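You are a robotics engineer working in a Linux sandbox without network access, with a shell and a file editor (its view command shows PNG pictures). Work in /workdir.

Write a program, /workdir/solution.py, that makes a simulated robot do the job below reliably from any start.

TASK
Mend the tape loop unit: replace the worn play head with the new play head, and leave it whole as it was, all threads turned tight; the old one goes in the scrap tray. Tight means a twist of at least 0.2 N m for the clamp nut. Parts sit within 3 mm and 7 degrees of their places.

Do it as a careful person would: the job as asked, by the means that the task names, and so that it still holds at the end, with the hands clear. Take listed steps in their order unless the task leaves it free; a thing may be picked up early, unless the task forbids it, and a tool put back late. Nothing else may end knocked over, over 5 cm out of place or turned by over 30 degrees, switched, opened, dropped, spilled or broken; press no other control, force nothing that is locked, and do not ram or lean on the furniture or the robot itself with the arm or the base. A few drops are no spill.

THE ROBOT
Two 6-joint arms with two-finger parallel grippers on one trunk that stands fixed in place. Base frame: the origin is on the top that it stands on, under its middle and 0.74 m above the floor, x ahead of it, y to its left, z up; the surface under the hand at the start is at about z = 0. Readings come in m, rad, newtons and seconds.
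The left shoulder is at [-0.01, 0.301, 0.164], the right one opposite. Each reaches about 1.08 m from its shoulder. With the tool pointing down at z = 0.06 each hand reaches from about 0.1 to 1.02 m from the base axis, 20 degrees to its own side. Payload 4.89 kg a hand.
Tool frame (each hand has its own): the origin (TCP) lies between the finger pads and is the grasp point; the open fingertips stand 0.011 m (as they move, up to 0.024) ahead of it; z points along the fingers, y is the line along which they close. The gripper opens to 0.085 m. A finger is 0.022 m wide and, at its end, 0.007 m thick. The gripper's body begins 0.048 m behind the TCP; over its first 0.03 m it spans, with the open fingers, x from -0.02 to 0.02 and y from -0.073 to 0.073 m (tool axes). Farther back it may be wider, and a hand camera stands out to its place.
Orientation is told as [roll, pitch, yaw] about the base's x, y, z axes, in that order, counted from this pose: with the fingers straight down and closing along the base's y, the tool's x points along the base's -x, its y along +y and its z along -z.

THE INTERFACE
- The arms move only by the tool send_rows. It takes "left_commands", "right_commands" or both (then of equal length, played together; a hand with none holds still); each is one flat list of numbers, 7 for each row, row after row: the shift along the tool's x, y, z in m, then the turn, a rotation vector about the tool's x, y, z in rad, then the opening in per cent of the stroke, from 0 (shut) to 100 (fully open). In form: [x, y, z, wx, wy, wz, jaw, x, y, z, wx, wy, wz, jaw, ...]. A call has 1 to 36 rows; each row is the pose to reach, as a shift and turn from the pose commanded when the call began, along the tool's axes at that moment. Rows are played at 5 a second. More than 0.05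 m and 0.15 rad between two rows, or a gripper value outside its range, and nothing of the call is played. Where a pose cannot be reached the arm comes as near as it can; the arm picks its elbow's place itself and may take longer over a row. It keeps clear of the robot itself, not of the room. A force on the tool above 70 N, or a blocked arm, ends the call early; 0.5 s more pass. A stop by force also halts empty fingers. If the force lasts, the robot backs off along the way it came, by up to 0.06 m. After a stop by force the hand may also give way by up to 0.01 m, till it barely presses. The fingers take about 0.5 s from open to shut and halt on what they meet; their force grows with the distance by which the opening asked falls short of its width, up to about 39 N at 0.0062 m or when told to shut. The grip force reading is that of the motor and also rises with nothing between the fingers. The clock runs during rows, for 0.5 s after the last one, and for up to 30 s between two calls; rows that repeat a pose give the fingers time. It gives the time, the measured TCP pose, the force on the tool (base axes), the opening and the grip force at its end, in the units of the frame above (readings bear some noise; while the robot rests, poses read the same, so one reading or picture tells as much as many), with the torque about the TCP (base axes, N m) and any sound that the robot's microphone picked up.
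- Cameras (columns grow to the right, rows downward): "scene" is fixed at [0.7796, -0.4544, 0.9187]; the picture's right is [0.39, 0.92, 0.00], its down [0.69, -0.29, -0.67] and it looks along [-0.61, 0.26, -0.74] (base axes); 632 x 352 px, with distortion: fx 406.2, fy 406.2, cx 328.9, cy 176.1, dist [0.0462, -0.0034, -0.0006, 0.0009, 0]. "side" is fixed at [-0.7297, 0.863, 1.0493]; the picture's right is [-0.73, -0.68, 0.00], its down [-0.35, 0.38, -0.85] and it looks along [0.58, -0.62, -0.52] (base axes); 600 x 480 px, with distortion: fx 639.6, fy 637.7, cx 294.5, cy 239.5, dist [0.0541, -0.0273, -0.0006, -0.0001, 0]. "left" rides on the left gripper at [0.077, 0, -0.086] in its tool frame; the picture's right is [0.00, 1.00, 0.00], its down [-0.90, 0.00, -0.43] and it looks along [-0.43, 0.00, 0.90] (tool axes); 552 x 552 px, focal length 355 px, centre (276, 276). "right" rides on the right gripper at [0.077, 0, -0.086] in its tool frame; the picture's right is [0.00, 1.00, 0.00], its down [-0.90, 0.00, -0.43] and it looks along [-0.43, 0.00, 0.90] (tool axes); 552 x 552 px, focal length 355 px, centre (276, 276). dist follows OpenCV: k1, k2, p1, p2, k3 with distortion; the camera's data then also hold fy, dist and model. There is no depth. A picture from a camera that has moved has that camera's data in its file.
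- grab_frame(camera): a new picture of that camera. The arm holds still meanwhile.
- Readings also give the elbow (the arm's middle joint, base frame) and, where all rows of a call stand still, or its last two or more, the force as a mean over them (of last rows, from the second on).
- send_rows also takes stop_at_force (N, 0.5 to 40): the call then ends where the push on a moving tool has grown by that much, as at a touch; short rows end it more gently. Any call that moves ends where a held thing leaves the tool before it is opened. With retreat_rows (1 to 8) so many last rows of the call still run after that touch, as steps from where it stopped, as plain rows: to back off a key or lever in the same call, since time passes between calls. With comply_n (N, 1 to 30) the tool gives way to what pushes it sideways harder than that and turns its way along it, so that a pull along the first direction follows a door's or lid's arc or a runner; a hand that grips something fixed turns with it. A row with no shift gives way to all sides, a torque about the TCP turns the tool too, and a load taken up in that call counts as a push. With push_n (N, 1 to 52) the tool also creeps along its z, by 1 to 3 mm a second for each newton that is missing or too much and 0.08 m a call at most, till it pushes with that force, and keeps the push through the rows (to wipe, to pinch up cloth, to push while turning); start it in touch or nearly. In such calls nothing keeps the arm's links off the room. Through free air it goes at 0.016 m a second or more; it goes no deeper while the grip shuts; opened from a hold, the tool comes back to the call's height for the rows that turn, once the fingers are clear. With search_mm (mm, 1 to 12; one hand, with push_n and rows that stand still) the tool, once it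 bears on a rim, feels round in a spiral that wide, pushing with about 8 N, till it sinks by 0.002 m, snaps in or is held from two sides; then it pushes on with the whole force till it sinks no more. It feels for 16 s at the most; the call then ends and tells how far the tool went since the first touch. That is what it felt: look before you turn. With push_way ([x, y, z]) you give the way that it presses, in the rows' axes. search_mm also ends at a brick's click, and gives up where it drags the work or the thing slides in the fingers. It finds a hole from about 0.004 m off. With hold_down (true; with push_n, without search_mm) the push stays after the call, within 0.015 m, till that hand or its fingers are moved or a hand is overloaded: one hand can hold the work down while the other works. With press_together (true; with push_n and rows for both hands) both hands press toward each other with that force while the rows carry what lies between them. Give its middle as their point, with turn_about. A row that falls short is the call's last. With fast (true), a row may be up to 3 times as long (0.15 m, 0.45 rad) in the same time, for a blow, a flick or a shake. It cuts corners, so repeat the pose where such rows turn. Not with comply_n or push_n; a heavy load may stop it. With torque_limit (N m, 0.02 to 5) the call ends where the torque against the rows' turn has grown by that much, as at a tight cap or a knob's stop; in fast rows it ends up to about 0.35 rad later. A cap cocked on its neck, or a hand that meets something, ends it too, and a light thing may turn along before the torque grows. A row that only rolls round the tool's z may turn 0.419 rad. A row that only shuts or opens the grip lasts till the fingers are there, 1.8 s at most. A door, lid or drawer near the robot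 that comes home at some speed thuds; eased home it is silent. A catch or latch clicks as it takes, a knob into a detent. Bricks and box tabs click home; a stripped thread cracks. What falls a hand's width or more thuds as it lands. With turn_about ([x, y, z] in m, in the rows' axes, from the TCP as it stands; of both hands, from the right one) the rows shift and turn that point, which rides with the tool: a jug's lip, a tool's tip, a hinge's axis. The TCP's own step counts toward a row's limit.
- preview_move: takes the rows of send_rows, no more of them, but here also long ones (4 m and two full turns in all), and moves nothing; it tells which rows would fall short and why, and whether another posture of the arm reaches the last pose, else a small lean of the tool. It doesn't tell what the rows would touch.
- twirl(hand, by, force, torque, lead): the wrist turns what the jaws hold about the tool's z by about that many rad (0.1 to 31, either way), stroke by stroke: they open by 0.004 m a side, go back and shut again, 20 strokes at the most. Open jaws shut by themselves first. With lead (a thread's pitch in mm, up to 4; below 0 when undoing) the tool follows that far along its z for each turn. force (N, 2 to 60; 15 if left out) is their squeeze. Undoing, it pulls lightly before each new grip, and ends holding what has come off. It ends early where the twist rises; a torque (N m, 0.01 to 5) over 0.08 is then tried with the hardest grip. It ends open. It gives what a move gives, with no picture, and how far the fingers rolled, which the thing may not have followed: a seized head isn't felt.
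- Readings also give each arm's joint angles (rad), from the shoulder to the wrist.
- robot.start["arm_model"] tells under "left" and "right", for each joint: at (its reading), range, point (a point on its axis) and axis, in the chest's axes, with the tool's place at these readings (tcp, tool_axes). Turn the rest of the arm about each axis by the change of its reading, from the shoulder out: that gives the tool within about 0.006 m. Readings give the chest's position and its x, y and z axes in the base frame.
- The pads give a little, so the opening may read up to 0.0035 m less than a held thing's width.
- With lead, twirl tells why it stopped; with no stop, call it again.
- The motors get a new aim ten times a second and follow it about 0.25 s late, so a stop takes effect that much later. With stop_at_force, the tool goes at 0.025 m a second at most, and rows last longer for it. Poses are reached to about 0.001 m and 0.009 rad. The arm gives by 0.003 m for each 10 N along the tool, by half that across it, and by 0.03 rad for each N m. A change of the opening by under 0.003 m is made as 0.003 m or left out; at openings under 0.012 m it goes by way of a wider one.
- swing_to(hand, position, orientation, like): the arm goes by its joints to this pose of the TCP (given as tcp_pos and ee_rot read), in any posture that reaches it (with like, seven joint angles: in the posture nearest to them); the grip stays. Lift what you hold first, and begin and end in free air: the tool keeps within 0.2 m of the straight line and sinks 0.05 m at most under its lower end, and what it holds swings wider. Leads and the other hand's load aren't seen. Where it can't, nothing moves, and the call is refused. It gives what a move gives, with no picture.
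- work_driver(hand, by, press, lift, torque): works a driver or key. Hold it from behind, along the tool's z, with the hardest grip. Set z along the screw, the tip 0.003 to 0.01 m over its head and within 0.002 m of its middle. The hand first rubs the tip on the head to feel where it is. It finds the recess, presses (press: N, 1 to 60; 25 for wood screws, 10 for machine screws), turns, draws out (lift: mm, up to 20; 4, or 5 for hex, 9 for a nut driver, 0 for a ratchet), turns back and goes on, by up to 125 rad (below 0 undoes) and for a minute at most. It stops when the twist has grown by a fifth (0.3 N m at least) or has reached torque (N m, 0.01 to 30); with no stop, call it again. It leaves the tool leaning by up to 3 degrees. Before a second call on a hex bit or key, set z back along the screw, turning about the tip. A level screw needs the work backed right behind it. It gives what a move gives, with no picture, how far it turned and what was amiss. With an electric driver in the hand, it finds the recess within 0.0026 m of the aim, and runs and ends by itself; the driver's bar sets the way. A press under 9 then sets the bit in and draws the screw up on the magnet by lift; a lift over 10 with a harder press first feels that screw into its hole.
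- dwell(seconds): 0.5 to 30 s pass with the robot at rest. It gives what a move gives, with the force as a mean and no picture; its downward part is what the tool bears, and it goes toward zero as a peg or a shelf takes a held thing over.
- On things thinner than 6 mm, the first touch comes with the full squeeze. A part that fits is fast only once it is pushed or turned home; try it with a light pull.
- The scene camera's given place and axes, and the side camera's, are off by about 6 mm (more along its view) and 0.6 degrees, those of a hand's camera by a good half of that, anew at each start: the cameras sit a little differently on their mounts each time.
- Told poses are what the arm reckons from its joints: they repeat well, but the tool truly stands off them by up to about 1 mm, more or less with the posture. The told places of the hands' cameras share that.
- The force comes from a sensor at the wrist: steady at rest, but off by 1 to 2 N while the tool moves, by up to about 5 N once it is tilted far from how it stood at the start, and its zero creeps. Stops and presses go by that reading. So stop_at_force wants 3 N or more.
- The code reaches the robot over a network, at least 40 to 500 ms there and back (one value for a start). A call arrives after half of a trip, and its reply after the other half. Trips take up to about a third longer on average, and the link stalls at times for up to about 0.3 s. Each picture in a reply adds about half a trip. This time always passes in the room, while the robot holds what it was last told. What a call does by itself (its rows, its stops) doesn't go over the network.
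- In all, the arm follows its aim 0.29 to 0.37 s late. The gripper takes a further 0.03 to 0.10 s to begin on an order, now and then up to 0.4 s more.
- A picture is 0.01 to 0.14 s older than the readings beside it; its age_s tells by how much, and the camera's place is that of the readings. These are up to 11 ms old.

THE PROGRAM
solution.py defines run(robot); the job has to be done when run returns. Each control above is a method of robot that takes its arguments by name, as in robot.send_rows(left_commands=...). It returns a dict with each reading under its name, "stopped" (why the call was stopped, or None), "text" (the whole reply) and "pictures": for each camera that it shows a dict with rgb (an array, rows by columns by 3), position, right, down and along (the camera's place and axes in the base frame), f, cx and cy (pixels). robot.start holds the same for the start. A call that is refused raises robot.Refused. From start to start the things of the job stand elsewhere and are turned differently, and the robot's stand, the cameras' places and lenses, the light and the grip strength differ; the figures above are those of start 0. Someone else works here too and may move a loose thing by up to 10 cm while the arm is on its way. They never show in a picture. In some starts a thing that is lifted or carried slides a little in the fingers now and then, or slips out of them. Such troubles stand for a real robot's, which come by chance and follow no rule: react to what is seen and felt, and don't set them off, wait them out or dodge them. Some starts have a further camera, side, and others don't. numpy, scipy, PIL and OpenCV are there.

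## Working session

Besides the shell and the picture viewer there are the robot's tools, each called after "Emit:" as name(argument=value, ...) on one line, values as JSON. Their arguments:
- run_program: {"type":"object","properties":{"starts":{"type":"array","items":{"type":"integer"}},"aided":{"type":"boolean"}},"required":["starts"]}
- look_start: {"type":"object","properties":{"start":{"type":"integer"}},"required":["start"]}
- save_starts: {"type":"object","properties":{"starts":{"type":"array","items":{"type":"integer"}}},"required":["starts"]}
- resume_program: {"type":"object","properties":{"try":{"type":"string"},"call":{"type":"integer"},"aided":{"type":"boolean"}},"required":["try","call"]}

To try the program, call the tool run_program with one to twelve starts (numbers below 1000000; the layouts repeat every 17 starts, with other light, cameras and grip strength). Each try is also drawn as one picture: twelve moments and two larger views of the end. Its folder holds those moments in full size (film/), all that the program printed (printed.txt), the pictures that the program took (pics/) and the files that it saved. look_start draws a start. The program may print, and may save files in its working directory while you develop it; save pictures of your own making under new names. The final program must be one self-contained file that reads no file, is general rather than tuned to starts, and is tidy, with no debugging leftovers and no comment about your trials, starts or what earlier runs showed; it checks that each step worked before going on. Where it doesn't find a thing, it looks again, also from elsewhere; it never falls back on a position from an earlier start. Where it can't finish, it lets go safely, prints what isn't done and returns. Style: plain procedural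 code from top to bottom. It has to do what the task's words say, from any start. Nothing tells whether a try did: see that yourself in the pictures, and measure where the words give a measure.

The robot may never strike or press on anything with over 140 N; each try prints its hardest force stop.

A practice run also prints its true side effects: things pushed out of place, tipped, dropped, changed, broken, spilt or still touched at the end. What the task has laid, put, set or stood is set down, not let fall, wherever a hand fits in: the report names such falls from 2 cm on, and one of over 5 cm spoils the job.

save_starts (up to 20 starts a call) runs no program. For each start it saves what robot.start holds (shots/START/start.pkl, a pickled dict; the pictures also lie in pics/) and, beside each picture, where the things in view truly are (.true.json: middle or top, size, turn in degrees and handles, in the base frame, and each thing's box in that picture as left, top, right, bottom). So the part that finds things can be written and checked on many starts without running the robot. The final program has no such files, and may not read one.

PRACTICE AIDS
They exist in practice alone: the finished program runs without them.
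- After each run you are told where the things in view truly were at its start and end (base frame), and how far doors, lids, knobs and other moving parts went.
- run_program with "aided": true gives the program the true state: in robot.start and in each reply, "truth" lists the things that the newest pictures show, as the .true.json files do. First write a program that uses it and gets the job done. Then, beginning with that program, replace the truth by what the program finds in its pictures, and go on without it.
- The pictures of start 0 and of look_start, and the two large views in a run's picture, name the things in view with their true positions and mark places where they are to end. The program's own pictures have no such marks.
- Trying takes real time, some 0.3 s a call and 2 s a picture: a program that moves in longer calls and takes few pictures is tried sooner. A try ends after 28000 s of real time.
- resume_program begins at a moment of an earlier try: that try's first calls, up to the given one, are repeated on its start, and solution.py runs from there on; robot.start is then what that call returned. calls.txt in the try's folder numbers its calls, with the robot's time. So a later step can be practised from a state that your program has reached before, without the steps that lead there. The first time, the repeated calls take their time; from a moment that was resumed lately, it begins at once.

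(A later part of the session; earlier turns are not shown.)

View /workdir/tmp/m.png

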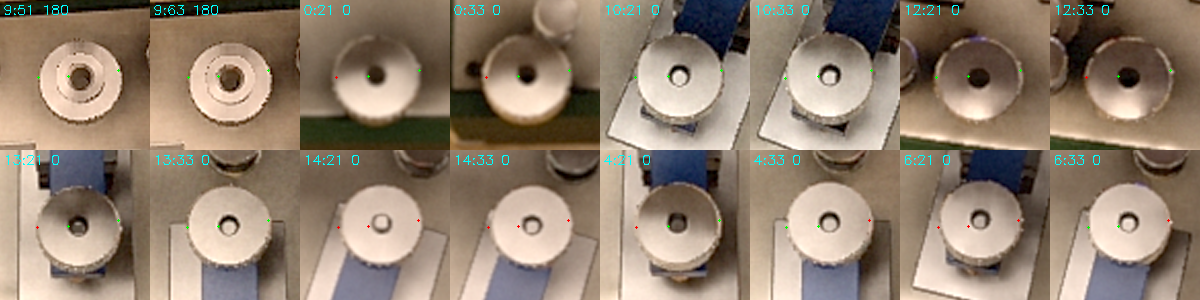

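```bash
cd /workdir; ls; ls dev; wc -l dev/sol.py; sed -n 1,330p dev/sol.py
```

```text
__pycache__
dev
pics
runs
shots
solution.py
start0
tmp
__pycache__
base.py
chg.py
chroma.py
drop.py
drop2.py
e1.py
e10.py
e11.py
e12.py
e13.py
e14.py
e15.py
e16.py
e17.py
e18.py
e19.py
e2.py
e20.py
e21.py
e22.py
e23.py
e3.py
e4.py
e5.py
e6.py
e7.py
e8.py
e9.py
ed.py
hook.py
lg.sh
mk.sh
mont.py
p1.py
p2.py
rec.sh
rect.py
res.py
sh1.py
sil.py
slips.py
sol.py
sol_015.py
sol_021.py
sum.sh
t1.py
t10.py
t11.py
t12.py
t13.py
t14.py
t15.py
t16.py
t17.py
t18.py
t19.py
t2.py
t20.py
t21.py
t3.py
t4.py
t5.py
t6.py
t7.py
t8.py
t9.py
tu.py
v0.py
zoom.py
1475 dev/sol.py
"""Replace the worn play head of the tape loop unit, with the left hand and its camera.

Poses of things are 4 x 4 matrices, with the origin in the middle of the thing's foot; the
fingers close along a part's y. The unit's origin lies on the table under its middle head,
with x along the row of heads. A pose of the hand is [x, y, z, yaw, lean].
"""
from itertools import product

import cv2
import numpy as np
from scipy.spatial.transform import Rotation

PI = np.pi


class Trouble(Exception):
    """A step cannot be finished."""


class Mishap(Trouble):
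    """A step went wrong and is worth another try."""


# ---------------------------------------------------------------- geometry

def frame(place=(0, 0, 0), yaw=0.0, pitch=0.0, roll=0.0):
    pose = np.eye(4)
    pose[:3, :3] = Rotation.from_euler('xyz', [roll, pitch, yaw]).as_matrix()
    pose[:3, 3] = place
    return pose


def to_pose(twist):
    pose = np.eye(4)
    pose[:3, :3] = Rotation.from_rotvec(twist[3:]).as_matrix()
    pose[:3, 3] = twist[:3]
    return pose


def to_twist(pose):
    return np.r_[pose[:3, 3], Rotation.from_matrix(pose[:3, :3]).as_rotvec()]


def between(a, b):
    return np.linalg.solve(a, b)


def apply(pose, points):
    return points @ pose[:3, :3].T + pose[:3, 3]


def yaw_of(pose):
    return np.arctan2(-pose[0, 1], pose[1, 1])


def wrap(angle, period=2 * PI):
    return (angle + period / 2) % period - period / 2


def gap(a, b):
    return np.hypot(*(a[:2, 3] - b[:2, 3]))


def heading(yaw):
    return np.array([np.cos(yaw), np.sin(yaw), 0])


def lattice(xs, ys, zs):
    return np.stack(np.meshgrid(xs, ys, zs, indexing='ij'), -1).reshape(-1, 3).astype(float)


def filled(half_x, half_y, heights, middle=0.0):
    return lattice(middle + np.linspace(-half_x, half_x, 2 + int(half_x / 0.007)),
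                   np.linspace(-half_y, half_y, 2 + int(half_y / 0.007)), heights)


# ---------------------------------------------------------------- the sizes of the things

# Half length, half width and half height of the parts.
HALVES = {'cover': (0.0985, 0.026, 0.0325), 'nut': (0.0125, 0.0125, 0.0065), 'bar': (0.089, 0.009, 0.0045),
          'shield': (0.0485, 0.0145, 0.0055), 'head': (0.011, 0.009, 0.015)}

# Blocks that the hand must keep off: half length, half width, height, middle along x and y.
BLOCKS = {
    'unit': [(0.15, 0.09, 0.072, 0, 0.012), (0.095, 0.022, 0.076, 0, 0), (0.1, 0.023, 0.0815, 0, 0.066),
             (0.048, 0.008, 0.082, 0.07, -0.054), (0.049, 0.015, 0.085, 0, 0), (0.027, 0.011, 0.106, -0.018, 0),
             (0.007, 0.007, 0.132, -0.078, 0), (0.007, 0.007, 0.132, 0.078, 0),
             (0.007, 0.007, 0.098, -0.124, -0.003), (0.011, 0.011, 0.098, 0.124, -0.003),
             (0.007, 0.007, 0.098, -0.124, 0.063), (0.007, 0.007, 0.098, 0.124, 0.063)],
    'leaflet': [(0.22, 0.1, 0.275, 0, 0)],
    'tray': [(0.055, 0.055, 0.004, 0, 0), (0.055, 0.002, 0.022, 0, -0.053), (0.055, 0.002, 0.022, 0, 0.053),
             (0.002, 0.055, 0.022, -0.053, 0), (0.002, 0.055, 0.022, 0.053, 0)],
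    'pad': [(0.035, 0.035, 0.012, 0, 0)],
    **{kind: [(x, y, 2 * z, 0, 0)] for kind, (x, y, z) in HALVES.items()},
}
LEAFLET_SLOPE = np.radians(62)

# The heights of the table, the tray's floor, the pad, the unit's deck and the window in the deck.
TRAY_FLOOR, WINDOW = 0.004, 0.0815
LEVELS = (0.0, TRAY_FLOOR, 0.012, 0.072, WINDOW)

SEATS = {
    'cover': frame([0, 0, 0.072]),
    'left nut': frame([-0.078, 0, 0.117]),
    'right nut': frame([0.078, 0, 0.117]),
    'bar': frame([0, 0, 0.108]),
    'shield': frame([0, 0, 0.097]),
    'worn head': frame([0.036, 0, 0.076], PI / 2),
    'new head': frame([0.036, 0, 0.076], PI / 2),
}
PITCH, THREAD = 0.001, 0.006

# The small parts wait on the window, right behind their seats.
PARKING = {'left nut': frame([-0.078, 0.066, WINDOW]), 'right nut': frame([0.078, 0.066, WINDOW]),
           'shield': frame([0, 0.066, WINDOW])}

# The height of the grasp point over a part's foot.
GRIP = {'cover': 0.045, 'nut': 0.026, 'bar': 0.0255, 'shield': 0.0255, 'head': 0.041}


def kind_of(name):
    return name.split()[-1]


def half_of(name):
    return np.array(HALVES[kind_of(name)])


def middle_of(name, pose):
    return pose[:3, 3] + pose[:3, 2] * half_of(name)[2]


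def body_of(name, spare=0.0):
    """Points on a part's top and bottom, in its frame."""
    x, y, z = half_of(name)
    return filled(x + spare, y + spare, [-spare, 2 * z + spare])


def tipped(name, roll=0.0, pitch=0.0, yaw=0.0):
    """The pose of a part that is turned like this and rests on the origin."""
    pose = frame(yaw=yaw, pitch=pitch, roll=roll)
    pose[:3, 3] = [0, 0, np.abs(pose[2, :3]) @ half_of(name)] - middle_of(name, pose)
    return pose


# ---------------------------------------------------------------- what the things look like

# A picture is read as tones: log brightness, log blue/red, log green/red. A kind of edge
# is two weightings of the step in tone from outside to inside; the better one counts.
BRIGHT = [0, 3.3, 0, 2.0, 0, 0]
DULL = [0, 3.3, 0, -2.5, 0, 0]
LIGHTER = [2.0, 0, 0] * 2
DARKER = [-2.5, 0, 0] * 2
GREYER = [0, 5.0, 0] * 2
BLUE = [0, 1.7, 0] * 2
RED = [0, 0, -2.0] * 2
EITHER = [3.0, 2.0, 0, -3.0, 2.0, 0]


def outline(corners, z, kind, spacing):
    """Rows of point, outward normal and kind of edge along a level polygon."""
    corners = np.array(corners, float)
    rows = []
    for a, b in zip(corners, np.roll(corners, -1, 0)):
        length = np.linalg.norm(b - a)
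        count = max(1, round(length / spacing))
        dx, dy = (b - a) / length
        rows += [[*(a + (i + 0.5) / count * (b - a)), z, dy, -dx, 0, *kind] for i in range(count)]
    return np.array(rows)


def oblong(half_x, half_y, y=0.0):
    return [(-half_x, y - half_y), (half_x, y - half_y), (half_x, y + half_y), (-half_x, y + half_y)]


def disc(radius, count):
    return [(radius * np.cos(a), radius * np.sin(a)) for a in np.arange(count) * 2 * PI / count]


def with_kind(edges, kind):
    return np.column_stack([edges[:, :6], np.tile(kind, (len(edges), 1))])


def placed(edges, pose):
    return np.column_stack([apply(pose, edges[:, :3]), edges[:, 3:6] @ pose[:3, :3].T, edges[:, 6:]])


HEAD_TOP = [(0.0108, -0.0088), (0.0108, 0.0088)] + [
    (-0.004 - 0.0068 * np.sin(a), 0.0088 * np.cos(a)) for a in np.linspace(0, PI, 10)]
EDGES = {
    'unit': np.vstack([outline(oblong(0.1423, 0.0672, 0.0272), 0.072, LIGHTER, 0.008),
                       outline(oblong(0.1, 0.021, 0.066), 0.072, DARKER, 0.008)]),
    'leaflet': placed(outline(oblong(0.21, 0.15, 0.15), 0, BRIGHT, 0.03),
                      frame([0, -0.0965, 0], roll=LEAFLET_SLOPE)),
    'tray': outline(oblong(0.0535, 0.0535), 0.022, RED, 0.008),
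    'pad': np.vstack([outline(oblong(0.035, 0.035), 0.012, GREYER, 0.006),
                      outline(oblong(0.031, 0.031), 0.012, DARKER, 0.006)]),
    'cover': outline(oblong(0.085, 0.006), 0.0654, DULL, 0.005),
    'cover on its side': np.vstack([outline(oblong(0.0985, 0.0325), 0.052, BRIGHT, 0.012),
                                    outline(oblong(0.075, 0.0008, -0.0085), 0.052, DARKER, 0.02),
                                    outline(oblong(0.075, 0.0008, -0.0205), 0.052, DARKER, 0.02)]),
    'cover upside down': np.vstack([outline(oblong(0.0985, 0.026), 0.065, BRIGHT, 0.012),
                                    outline(oblong(0.096, 0.0235), 0.065, DARKER, 0.012)]),
    'nut': np.vstack([outline(disc(0.0123, 20), 0.013, BRIGHT, 1),
                      outline(disc(0.0032, 10), 0.013, DARKER, 1)]),
    'nut upside down': np.vstack([outline(disc(0.0123, 16), 0.0085, BRIGHT, 1),
                                  outline(disc(0.008, 12), 0.013, EITHER, 1),
                                  outline(disc(0.0032, 8), 0.013, DARKER, 1)]),
    'bar': outline(oblong(0.089, 0.009), 0.009, BLUE, 0.005),
    'shield': outline(oblong(0.0479, 0.0142), 0.011, DULL, 0.004),
    'head': outline(HEAD_TOP, 0.03, BRIGHT, 0.0022),
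    'head on its side': outline(oblong(0.015, 0.008), 0.018, BRIGHT, 0.003),
    'head on its back': outline(oblong(0.015, 0.0088), 0.022, BRIGHT, 0.003),
}

# How a part lies in the level frame of these edges, if not upright, and after what turn they look the same.
LIES = {'cover on its side': tipped('cover', PI / 2), 'cover upside down': tipped('cover', PI),
        'nut upside down': tipped('nut', PI),
        'head on its side': tipped('head', PI / 2, yaw=PI / 2), 'head on its back': tipped('head', pitch=PI / 2)}
PERIODS = {'unit': 2 * PI, 'leaflet': 2 * PI, 'head': 2 * PI, 'cover on its side': 2 * PI,
           'tray': PI / 2, 'pad': PI / 2}

# How far a fit may shift and turn a pose that is only being checked.
FIXED = np.array([0.0005, 0.0005, 0.0003, 0.001, 0.001, 0.003])
LOOSE = np.array([0.001, 0.001, 0.003, 0.02, 0.02, 0.02])

state = {}


# ---------------------------------------------------------------- seeing

def make_view(picture, opening):
    """A picture with its camera, and the part of it that the fingers leave free."""
    rgb = picture['rgb'].astype(np.float32)
    soft = cv2.GaussianBlur(rgb, (0, 0), 0.8) + 4
    log = np.log(soft)
    tone = np.dstack([np.log(soft.mean(2)), log[..., 2] - log[..., 0], log[..., 1] - log[..., 0]])
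    axes = np.column_stack([picture['right'], picture['down'], picture['along']])
    told = frame(picture['position'])
    told[:3, :3] = Rotation.from_matrix(axes).as_matrix()
    centre = np.array([picture['cx'], picture['cy']]) - 0.5
    down, across = (np.indices(rgb.shape[:2]) - centre[::-1, None, None]) / picture['f']
    free = (down < 0.06) | ((np.abs(across) < opening / 0.28 - 0.03) & (down < 0.55))
    free = np.pad(free[5:-5, 5:-5], 5).astype(np.uint8)
    return dict(rgb=rgb, tone=tone, told=told, f=picture['f'], centre=centre, free=free)


def hide(view, points, rim):
    """Disregard the part of a picture that these points span."""
    corners = cv2.convexHull(project(view, points).clip(-5000, 5000).astype(np.int32))
    cv2.fillConvexPoly(view['free'], corners, 0)
    cv2.polylines(view['free'], [corners], True, 0, rim)


def project(view, points, mount=None):
    camera = view['told'] @ (state['mount'] if mount is None else mount)
    local = (points - camera[:3, 3]) @ camera[:3, :3]
    return view['centre'] + view['f'] * local[..., :2] / np.maximum(local[..., 2:], 1e-3)


def pick(image, pixels):
    cells = np.clip(pixels + 0.5, 0, np.array(image.shape[::-1]) - 1).astype(int)
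    return image[cells[..., 1], cells[..., 0]]


def visible(view, pixels):
    return pick(view['free'], pixels) > 0


def sample(image, pixels):
    flat = pixels.reshape(-1, 2).astype(np.float32)
    padded = np.vstack([flat, np.zeros((-len(flat) % 1024, 2), np.float32)]).reshape(-1, 1024, 2)
    values = cv2.remap(image, padded, None, cv2.INTER_LINEAR, borderMode=cv2.BORDER_REPLICATE)
    return values.reshape(-1, 3)[:len(flat)].reshape(*pixels.shape[:-1], 3)


def trace(view, edges, pose, reach):
    """Look for each edge point along its normal, up to `reach` pixels either way."""
    edges = placed(edges, pose)
    pixels = project(view, edges[:, :3])
    normals = project(view, edges[:, :3] + 1e-3 * edges[:, 3:6]) - pixels
    normals /= np.linalg.norm(normals, axis=1, keepdims=True) + 1e-9
    steps = np.arange(-reach - 3.5, reach + 3.6, 0.5)
    line = pixels[:, None] + steps[:, None] * normals[:, None]
    band = line + np.array([-1, 0, 1])[:, None, None, None] * (normals[:, ::-1] * [-1, 1])[:, None]
    tone, rgb = sample(view['tone'], band).mean(0), sample(view['rgb'], band).mean(0)
    kinds = edges[:, 6:].reshape(-1, 2, 3)
    contrast = np.einsum('psc,pkc->psk', tone[:, 4:-10] - tone[:, 10:-4], kinds).max(2)
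    best = np.argmax(np.tanh(contrast) * (1 - 0.3 * (steps[7:-7] / reach) ** 2), 1)
    rows = np.arange(len(edges))
    window = best[:, None] + np.arange(1, 14)
    slope = np.einsum('pwc,pc->pw', rgb[rows[:, None], window - 1] - rgb[rows[:, None], window + 1],
                      rgb[rows, best + 4] - rgb[rows, best + 10]).clip(0)
    slope = np.maximum(slope - 0.3 * slope.max(1, keepdims=True), 1e-9)
    offsets = np.sum(slope * steps[window], 1) / slope.sum(1)
    seen = visible(view, pixels)
    return dict(pixels=pixels + offsets[:, None] * normals, normals=normals, offsets=offsets,
                seen=seen, weights=np.clip(2 * contrast[rows, best] - 0.5, 0, 1) * seen)


def fit(views, edges, start, slack, reaches=(5, 3, 2, 2), mount_slack=0.0):
    """Fit a pose (and with mount_slack the camera's mount); give it with the share of edges met."""
    mount = state['mount']

    def poses(x):
        return start @ to_pose(x[:6] * slack), mount @ to_pose(x[6:] * mount_slack)

    def misses(x, traces):
        moved, tried = poses(x)
        points = apply(moved, edges[:, :3])
        return np.concatenate([np.sum((project(view, points, tried) - t['pixels']) * t['normals'], 1)
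                               for view, t in zip(views, traces)])

    x, pose = np.zeros(12), start
    for reach in reaches:
        traces = [trace(view, edges, pose, reach) for view in views]
        miss = misses(x, traces)
        slopes = np.column_stack([(misses(x + 0.01 * e, traces) - miss) / 0.01 for e in np.eye(12)])
        miss -= slopes @ x
        strength = np.concatenate([t['weights'] for t in traces])
        for _ in range(8):
            weights = strength / (1 + ((miss + slopes @ x) / (reach / 2)) ** 2) ** 2
            x = -np.linalg.solve(slopes.T @ (slopes * weights[:, None]) + np.eye(12),
                                 slopes.T @ (weights * miss))
        pose, state['mount'] = poses(x)
    traces = [trace(view, edges, pose, 2) for view in views]
    met = sum(np.sum(t['weights'] * (np.abs(t['offsets']) < 1.2)) for t in traces)
    return pose, met / max(sum(t['seen'].sum() for t in traces), min(50, 0.6 * len(edges)))
```

```bash
cd /workdir; sed -n 330,760p dev/sol.py
```

```text
def search(views, edges, centre, radius, cell, yaws, count=4):
    """The level poses round `centre`, at its height, whose edges show best."""
    near = int(radius / cell)
    rim = int(np.hypot(edges[:, 0], edges[:, 1]).max() / cell) + 2
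    axis = np.arange(-near - rim, near + rim + 1) * cell
    slopes, maps = {}, {}

    def edge_map(z, sector, kind):
        if z not in slopes:
            points = centre + lattice(axis, axis, [z]).reshape(len(axis), len(axis), 3)
            slopes[z] = []
            for view in views:
                pixels = project(view, points)
                tone = sample(view['tone'], pixels)
                slopes[z].append((cv2.Sobel(tone, -1, 0, 1) / 4, cv2.Sobel(tone, -1, 1, 0) / 4,
                                  visible(view, pixels).astype(np.float32)))
        if (z, sector, kind) not in maps:
            cos, sin = float(np.cos(sector * PI / 8)), float(np.sin(sector * PI / 8))
            total, shown = 0.03, 0.1
            for dx, dy, seen in slopes[z]:
                a, b = cv2.split(cv2.transform(-cos * dx - sin * dy, np.reshape(kind, (2, 3))))
                total = total + seen * cv2.dilate(np.clip(np.maximum(a, b), 0, 1), np.ones((2, 2)))
                shown = shown + seen
            maps[z, sector, kind] = total / shown
        return maps[z, sector, kind]

    size = 2 * near + 1
    best, best_yaw = np.zeros((size, size), np.float32), np.zeros((size, size))
    for yaw in yaws:
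        score = np.zeros_like(best)
        for x, y, z, nx, ny, _, *kind in placed(edges, frame(yaw=yaw)):
            i, j = rim + round(x / cell + 0.5), rim + round(y / cell + 0.5)
            sector = round(np.arctan2(ny, nx) * 8 / PI) % 16
            score += edge_map(round(z, 3), sector, tuple(kind))[i:i + size, j:j + size]
        best_yaw[score > best] = yaw
        best = np.maximum(best, score)
    peaks = np.argwhere(best == cv2.dilate(best, np.ones((9, 9))))
    peaks = peaks[np.argsort(-best[tuple(peaks.T)])[:count]]
    return [frame(centre + [(i - near) * cell, (j - near) * cell, 0], best_yaw[i, j]) for i, j in peaks]


def tinted(views, edges, pose, name):
    """The share of the points just inside a part's outline that have its colour."""
    rim = edges[(edges[:, 6:] == edges[0, 6:]).all(1)]
    points = apply(pose, rim[:, :3] - 0.003 * rim[:, 3:6])
    tones = [np.zeros((1, 3))]
    for view in views:
        pixels = project(view, points)
        tones.append(sample(view['tone'], pixels)[visible(view, pixels)] - state['wood'])
    light, blue, _ = np.vstack(tones).T
    if name == 'bar':
        return np.mean(blue > 0.7)
    if name == 'worn head':
        return np.mean(light > -2.5)
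    return np.mean((blue > 0.15) & (blue < 1.1) & (light > (-1.0 if name == 'new head' else -2.2)))


def changes(view, old, name):
    """A vote for each pixel: 1 where it differs from an older picture from the same place, -0.4 where not.

    Things that are known to have moved don't count, nor does the old place of the part that is sought.
    """
    view = dict(view, free=view['free'].copy())
    for other in [*SEATS, 'tray', 'pad']:
        poses = [known[other] for known in (old['places'], places())[:1 + (other != name)] if other in known]
        if len(poses) == 1 or (poses and np.abs(poses[0] - poses[1]).max() > 0.004):
            x, y, height = np.max(BLOCKS[kind_of(other)], 0)[:3]
            for pose in poses:
                corners = apply(pose, lattice([-x, x], [-y, y], [0, height]))
                shade = np.array([[1, 1, 0], [1, -1, 0], [-1, 1, 0], [-1, -1, 0]]) * 0.3 * height * (other != name)
                hide(view, np.vstack([corners + shift for shift in shade]), 5)
    anchors = lattice([-0.1, 0.1], [-0.1, 0.1], [0.06]) + apply(view['told'], np.array([0, 0, 0.3])) * [1, 1, 0]
    warp = cv2.getPerspectiveTransform(*[project(each, anchors).astype(np.float32) for each in (old, view)])
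    aligned = cv2.warpPerspective(old['rgb'], warp, view['free'].shape[::-1], borderMode=cv2.BORDER_REPLICATE)
    before, now = [np.log(cv2.GaussianBlur(rgb, (0, 0), 1.0) + 20) for rgb in (aligned, view['rgb'])]
    now -= np.median((now - before)[view['free'] > 0], axis=0)
    step = now - np.clip(now, cv2.erode(before, np.ones((3, 3))), cv2.dilate(before, np.ones((3, 3))))
    # Darkening counts least, as it may be a shadow.
    amount = np.max([np.ptp(step, axis=2) / 0.1, step.mean(2) / 0.2, step.mean(2) / -0.45], axis=0)
    return np.clip(1.8 * amount - 0.8, -0.4, 1) * view['free']


def fit_outline(name, views, votes, centre, radius):
    """The pose, turned any way, in which a part covers the most votes, and in how many pictures it does."""
    half, random = half_of(name), state['random']
    spacing = np.sqrt(half @ np.roll(half, 1)) / 5
    marks = [(np.arange(count) * 2 + 1) / count - 1 for count in np.maximum(2, np.round(2 * half / spacing))]
    faces = [lattice(*marks[:axis], [1], *marks[axis + 1:]) for axis in range(3)]
    points = np.vstack(faces) * half
    areas = np.vstack([np.tile(np.eye(3)[axis] / half[axis] / len(face), (len(face), 1))
                       for axis, face in enumerate(faces)]) / np.linalg.norm(1 / half)
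    corners = lattice(np.linspace(-0.9, 0.9, 2 + int(half[0] / 0.03)), [-0.8, 0.8], [-0.8, 0.8]) * half
    distances = [np.linalg.norm(view['told'][:3, 3] - [*centre[:2], 0.06]) for view in views]

    def blurred(size):
        return [cv2.GaussianBlur(image, (0, 0), size * view['f'] / distance)
                for view, image, distance in zip(views, votes, distances)]

    def score(images, places, turns):
        axes, total = turns.inv().as_matrix(), 0
        for view, image, distance in zip(views, images, distances):
            toward = turns.inv().apply(view['told'][:3, 3] - places)
            facing = points * np.sign(toward)[:, None]
            rays = toward[:, None] - facing
            sizes = np.sum(np.abs(rays) * areas, 2) * distance ** 2 / np.sum(rays ** 2, 2) ** 1.5
            total += np.sum(sizes * pick(image, project(view, places[:, None] + facing @ axes)), 1)
        lows = places[:, None] + corners @ axes
        sunk = (np.minimum(roof(lows, -0.003, SEATS), WINDOW) - lows[..., 2]).max(1)
        afloat = (lows[..., 2] - roof(lows, 0.005, [name])).min(1) - 0.3 * half.min() - 0.003
        likely = (np.ptp(lows[..., 2], axis=1) < 0.14) & (lows[..., 2].max(1) < 0.2)
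        return total * likely - 60 * np.maximum(0, sunk) - 40 * np.maximum(0, afloat)

    places = random.uniform([-radius, -radius, 0], [radius, radius, 0.18], (300000, 3)) + centre * [1, 1, 0]
    places = places[places[:, 2] > np.minimum(roof(places, 0, SEATS), WINDOW) + 0.7 * half.min()]
    tally = sum(pick(image, project(view, places)) for view, image in zip(views, blurred(half.min() / 2)))
    places = places[np.argsort(-tally)[:2000]]
    turns = Rotation.from_quat(random.normal(size=(len(places), 4)))
    for keep, size in ((400, 1.5), (150, 1.0), (60, 0.5), (30, 0.3), (30, 0.15)):
        images = blurred(spacing * max(size, 0.45))
        best = score(images, places, turns)
        order = np.argsort(-best)[:keep]
        places, turns, best = places[order], turns[order], best[order]
        for _ in range(30):
            jolts = random.normal(size=(2, keep, 3)) * random.uniform(0, 1.5 * size * spacing, (keep, 1))
            shifted = places + turns.apply(0.6 * jolts[0] * np.sqrt(half / np.median(half)))
            turned = turns * Rotation.from_rotvec(jolts[1] / np.hypot(np.roll(half, 1), np.roll(half, 2)))
            tried = score(images, shifted, turned)
            better = (tried > best)[:, None]
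            places, best = np.where(better, shifted, places), np.maximum(best, tried)
            turns = Rotation.from_quat(np.where(better, turned.as_quat(), turns.as_quat()))
    winner = np.argmax(best)
    return to_pose(np.r_[places[winner], turns[winner].as_rotvec()]) @ frame(half * [0, 0, -1]), best[winner]


# ---------------------------------------------------------------- where the things are

def shape_of(name):
    """Which edges a thing shows: None if it stands on end, 'tilted' if its pose is only roughly known."""
    return state['shapes'].get(name, kind_of(name))


def where(name):
    if name in state['seated']:
        return state['things']['unit'] @ state['seated'][name]
    return state['things'][name]


def places():
    return {name: where(name) for name in [*state['things'], *state['seated']]}


def top_of(name, points, margin):
    """The height of a thing, widened by a margin, at these points; 0 beside it."""
    pose, blocks = where(name), np.array(BLOCKS[kind_of(name)])
    offsets = points * [1, 1, 0] - pose[:3, 3]
    near = np.hypot(offsets[..., 0], offsets[..., 1]) < np.linalg.norm(blocks[0, :3]) + 2 * abs(margin) + 0.02
    local, up = offsets[near] @ pose[:3, :3], pose[2, :3] + 1e-9
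    tops, top = np.zeros(near.shape), np.zeros(len(local))
    for half_x, half_y, height, x, y in blocks:
        spread = ([half_x, half_y, height / 2] + margin * np.sqrt(np.abs(1 - up ** 2))) / np.abs(up)
        level = ([x, y, height / 2] - local) / up
        enter, leave = (level - spread).max(1), (level + spread).min(1)
        top = np.maximum(top, leave * (leave > enter))
    if name == 'leaflet':
        top = np.minimum(top, (local[:, 1] + 0.105 + margin) * np.tan(LEAFLET_SLOPE))
    tops[near] = top
    return tops


def roof(points, margin, without=()):
    """The height of what is known to stand at these points, widened by a margin."""
    tops = [top_of(name, points, margin) for name in places() if name not in without]
    return np.max([np.zeros(points.shape[:-1]), *tops], axis=0)


def on_wood(points):
    """Which of these points lie over bare table."""
    cells = ((points[..., :2] - [TABLE[0][0], TABLE[1][0]]) / 0.005).round().astype(int)
    cells = np.clip(cells, 0, np.array(state['bare'].shape) - 1)
    return state['bare'][cells[..., 0], cells[..., 1]]


def find(name, views, centre, radius, known=None):
    """The best level match for a thing round `centre`, as quality, shape and pose.

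    With `known`, only the shape, the height and the turn that it is believed to have are tried.
    """
    astray = known is None and name in SEATS
    shapes, levels = [shape_of(name)], [0.0]
    if astray:
        shapes = [shape for shape in EDGES if shape.startswith(kind_of(name))]
        span = np.arange(-radius, radius, 0.005)
        floors = roof(centre + lattice(span, span, [0]), 0, SEATS)
        # The unit has too many edges of its own for a wide search on it.
        levels = [level for level in LEVELS if np.any(np.abs(floors - level) < 0.001) and min(level, radius) < 0.05]
    elif known is not None:
        known = known @ np.linalg.inv(LIES.get(shapes[0], frame()))
        levels = [known[2, 3]]
    twins = [pose for other, pose in state['things'].items() if other != name and kind_of(other) == kind_of(name)]
    found = [(0.0, shapes[0], frame())]
    for shape, level in product(shapes, levels):
        edges = with_kind(EDGES[shape], DULL) if name == 'worn head' else EDGES[shape]
        if level > 0.05 and name != 'bar':
            edges = with_kind(edges, EITHER)
        size = np.hypot(edges[:, 0], edges[:, 1]).max()
        cell = float(np.clip(size / 45, 0.001, 0.006))
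        period = PERIODS.get(shape, PI)
        if 'nut' in name:
            yaws = [0.0]
        elif known is not None:
            yaws = yaw_of(known) + np.arange(-0.3, 0.3, 1.8 * cell / size)
        elif name in ('unit', 'leaflet'):
            yaws = np.arange(-0.8, 0.8, 1.8 * cell / size) - PI / 2
        else:
            yaws = np.arange(0, period, 1.8 * cell / size)
        starts = [start for start in search(views, edges, np.r_[centre[:2], level], radius, cell, yaws)
                  if all(gap(start, twin) > 0.015 for twin in twins)]
        slack = np.array([0.004, 0.004, 0.0003, 0.001, 0.001, 0.001 if 'nut' in name else 0.08])
        for start in starts + [known] * (known is not None):
            if astray and abs(roof(apply(start, 0.6 * edges[:, :3]), 0, SEATS).max() - start[2, 3]) > 0.002:
                continue
            pose, quality = fit(views, edges, start, slack, (3, 2, 2) if size < 0.03 else (10, 5, 3, 2, 2))
            quality = quality * (tinted(views, EDGES[shape], pose, name) if astray else 1) + 0.03 * (start is known)
            yaw = yaw_of(pose)
            if 'head on' in shape:
                # A head that has toppled lies with its top away from where it stood.
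                yaw += PI * ((pose[:3, 3] - state['stood']) @ pose[:3, 0] < 0) * astray
            elif name in state['things']:
                before = yaw_of(state['things'][name])
                yaw = before if 'nut' in name else before + wrap(yaw - before, period)
            found.append((quality, shape, frame([*pose[:2, 3], start[2, 3]], yaw) @ LIES.get(shape, frame())))
    return max(found, key=lambda match: match[0])


def note(name, views, centre, radius, known=None, least=0.5):
    """Look for a thing in these views and, if it is there, remember its place."""
    if not views:
        return False
    quality, shape, pose = find(name, views, centre, radius, known)
    if quality > least:
        state['things'][name], state['shapes'][name] = pose, shape
    return quality > least


def map_table(views):
    """Mark the bare wood that hangs together with the table round the unit."""
    points = lattice(*TABLE, [0]).reshape(len(TABLE[0]), len(TABLE[1]), 3)
    tones, seen = [], []
    for view in views:
        pixels = project(view, points)
        tones.append(sample(view['tone'], pixels))
        seen.append(visible(view, pixels))
    tones, seen = np.array(tones), np.array(seen)
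    away = np.linalg.norm(points - where('unit')[:3, 3], axis=-1)
    state['wood'] = np.median(tones[seen & (away < 0.35) & (roof(points, 0.03) == 0)], axis=0)
    bare = np.zeros(away.shape, bool)
    for tone, shown in zip(tones - state['wood'], seen):
        light = tone[..., 0].astype(np.float32)
        even = cv2.morphologyEx(light, cv2.MORPH_GRADIENT, np.ones((3, 3))) < 0.25
        bare |= shown & even & (light > -0.7) & (np.abs(tone[..., 1:]) < [0.2, 0.12]).all(-1)
    bare = cv2.erode((bare & (roof(points, 0) == 0)).astype(np.uint8), np.ones((5, 5)), borderValue=0)
    labels = cv2.connectedComponents(bare)[1]
    state['bare'] = np.isin(labels, labels[(bare > 0) & (away < 0.25)])


# ---------------------------------------------------------------- moving the hand

DOWN = np.diag([-1.0, 1.0, -1.0, 1.0])
UP = np.array([0, 0, 1.0, 0, 0])
STROKE = 0.085
LEANS = (0, 0.35, 0.6, 0.87, 0.79, 0.96, -0.35, -0.62)
ARM_FOOT = np.array([0.06, 0.42])
TABLE = (np.arange(0.08, 0.7, 0.005), np.arange(-0.5, 0.66, 0.005))
TURN_ROOM = "left joints allow a turn about the tool's z of"


def hand_pose(hand):
    return frame(hand[:3], hand[3], hand[4]) @ DOWN


def hand_of(pose, near_yaw=0.0):
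    yaw, back = yaw_of(pose), -pose[:3, 2]
    lean = np.arctan2(back[0] * np.cos(yaw) + back[1] * np.sin(yaw), back[2])
    return np.r_[pose[:3, 3], near_yaw + wrap(yaw - near_yaw), lean]


def reading(name):
    return np.array(state['reply'][state['side'] + '_' + name], float)


def measured():
    roll, pitch, yaw = reading('ee_rot')
    return frame(reading('tcp_pos'), yaw, pitch, roll) @ DOWN


def here():
    joints = reading('joint angles')
    return hand_of(state['aim'], joints[-1] - joints[0])


def use(side):
    state['side'] = side
    state['aim'], state['opening'] = measured(), min(STROKE, float(reading('grip_width')))


def rows_for(hands):
    rows, turn = [], np.array([0, 0, 0, 1.0])
    for hand in hands:
        step = between(state['aim'], hand_pose(hand))
        quaternion = Rotation.from_matrix(step[:3, :3]).as_quat()
        turn = quaternion if quaternion @ turn > 0 else -quaternion
        sine = np.linalg.norm(turn[:3]) + 1e-12
        rows += [*step[:3, 3], *(2 * np.arctan2(sine, turn[3]) * turn[:3] / sine),
                 100 * state['opening'] / STROKE]
    return {state['side'] + '_commands': [float(value) for value in rows]}


def line(goals, step, turn=0.13, start=None):
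    hands, last = [], here() if start is None else start
    for goal in goals:
        change = goal - last
        count = int(max(np.linalg.norm(change[:3]) / step, np.linalg.norm(change[3:]) / turn)) + 1
        hands += [last + change * (i + 1) / count for i in range(count)]
        last = goal
    return hands


def reachable(hands):
    picks = np.unique(np.linspace(0, len(hands) - 1, 36).round().astype(int))
    try:
        answer = state['robot'].preview_move(**rows_for([hands[i] for i in picks]))
    except state['robot'].Refused:
        return False
    return 'every row' in answer['text']


def check_hold():
    name, offset = state['held']
    loose = name not in state['seated']
    if reading('grip_width') < 0.005 or (loose and reading('grasp_force') < 3):
        state['held'] = None
        if loose:
            state['things'][name], state['shapes'][name] = measured() @ offset, 'tilted'
            state['stood'] = where(name)[:3, 3]
            state['lost'].add(name)
        raise Mishap(f'the {name} slipped out of the fingers')


def play(hands, **options):
    """Play rows; tell whether a touch or a torque that was asked for ended them."""
    for first in range(0, len(hands), 36):
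        part = hands[first:first + 36]
        reply = state['reply'] = state['robot'].send_rows(**rows_for(part), **options)
        state['snapped'] |= 'snap' in reply['text']
        short = any('out of reach' in key for key in reply)
        freed = reply['stopped'] or short or 'push_n' in options
        state['aim'] = measured() if freed else hand_pose(part[-1])
        if state['held']:
            check_hold()
        if reply['stopped'] and options:
            return True
        if reply['stopped'] or short:
            raise Mishap(f"a move ended early: {reply['stopped'] or 'out of reach'}")
    return False


def move(*goals, step=0.03, turn=0.13, **options):
    return play(line(goals, step, turn), **options)


def settle():
    """In free air, draw the aim toward the measured pose, so that small errors don't add up."""
    error = to_twist(between(state['aim'], measured()))
    large = np.linalg.norm(error[:3]) > 0.0015 or np.linalg.norm(error[3:]) > 0.015
    state['aim'] = state['aim'] @ to_pose(error * (1.0 if large else 0.4))


def set_opening(opening):
    state['opening'] = opening
    play([here()])


def look():
    picture = state['robot'].grab_frame(camera='left')['pictures']['left']
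    view = dict(make_view(picture, float(reading('grip_width'))), hand=here())
    if state['held']:
        hide(view, apply(measured(), load_points()), 16)
    return view


def load_points():
    """Points on the held part, in the tool's frame, with some room for it to slide."""
    name, offset = state['held']
    points = apply(offset, body_of(name, 0.012 if shape_of(name) == 'tilted' else 0.0))
    return np.vstack([points, points + [0, 0, 0.4 * half_of(name)[2]]])


def hull(opening):
    """Points on the fingers, the gripper, the camera and the wrist, in the tool's frame."""
    return np.vstack([filled(0.011, opening / 2 + 0.008, [0.024]), filled(0.011, opening / 2 + 0.012, [0]),
                      filled(0.014, opening / 2 + 0.033, [-0.017]), filled(0.02, opening / 4 + 0.052, [-0.048]),
                      filled(0.02, 0.07, [-0.075]), filled(0.04, 0.04, [-0.078]),
                      filled(0.022, 0.025, [-0.068], 0.078), filled(0.05, 0.05, [-0.15]),
                      lattice([-0.09, 0, 0.09], [-0.09, 0, 0.09], [-0.21])])


def headroom(hands, opening, margin, part=None, clutter=0.0):
    """How far the hand, at each of these poses, is above the table and what stands on it.

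    The fingers may reach round `part`. Where the table isn't bare, it counts as `clutter` high.
    """
    local = np.vstack([hull(opening), load_points()]) if state['held'] else hull(opening)
    points = np.array([apply(hand_pose(hand), local) for hand in hands])
    tops = np.maximum(roof(points, margin, [part]), clutter * ~on_wood(points))
    if part:
        tops = np.maximum(tops, top_of(part, points, 0) * (local[:, 2] < -0.04))
    return (points[..., 2] - tops).min(1)


def clear_heights(hands, clutter=0.0):
    """The least heights at which the hand may travel. A load is carried low, and so more slowly."""
    opening, margin = (float(reading('grip_width')), 0.011) if state['held'] else (STROKE, 0.022)
    return np.array(hands)[:, 2] - headroom(hands, opening, margin, clutter=clutter) + margin


def wrist_offset(hand):
    """Where the wrist is, seen from above, from the arm's foot."""
    return hand[:2] + 0.25 * np.sin(hand[4]) * np.array([np.cos(hand[3]), np.sin(hand[3])]) - ARM_FOOT
```

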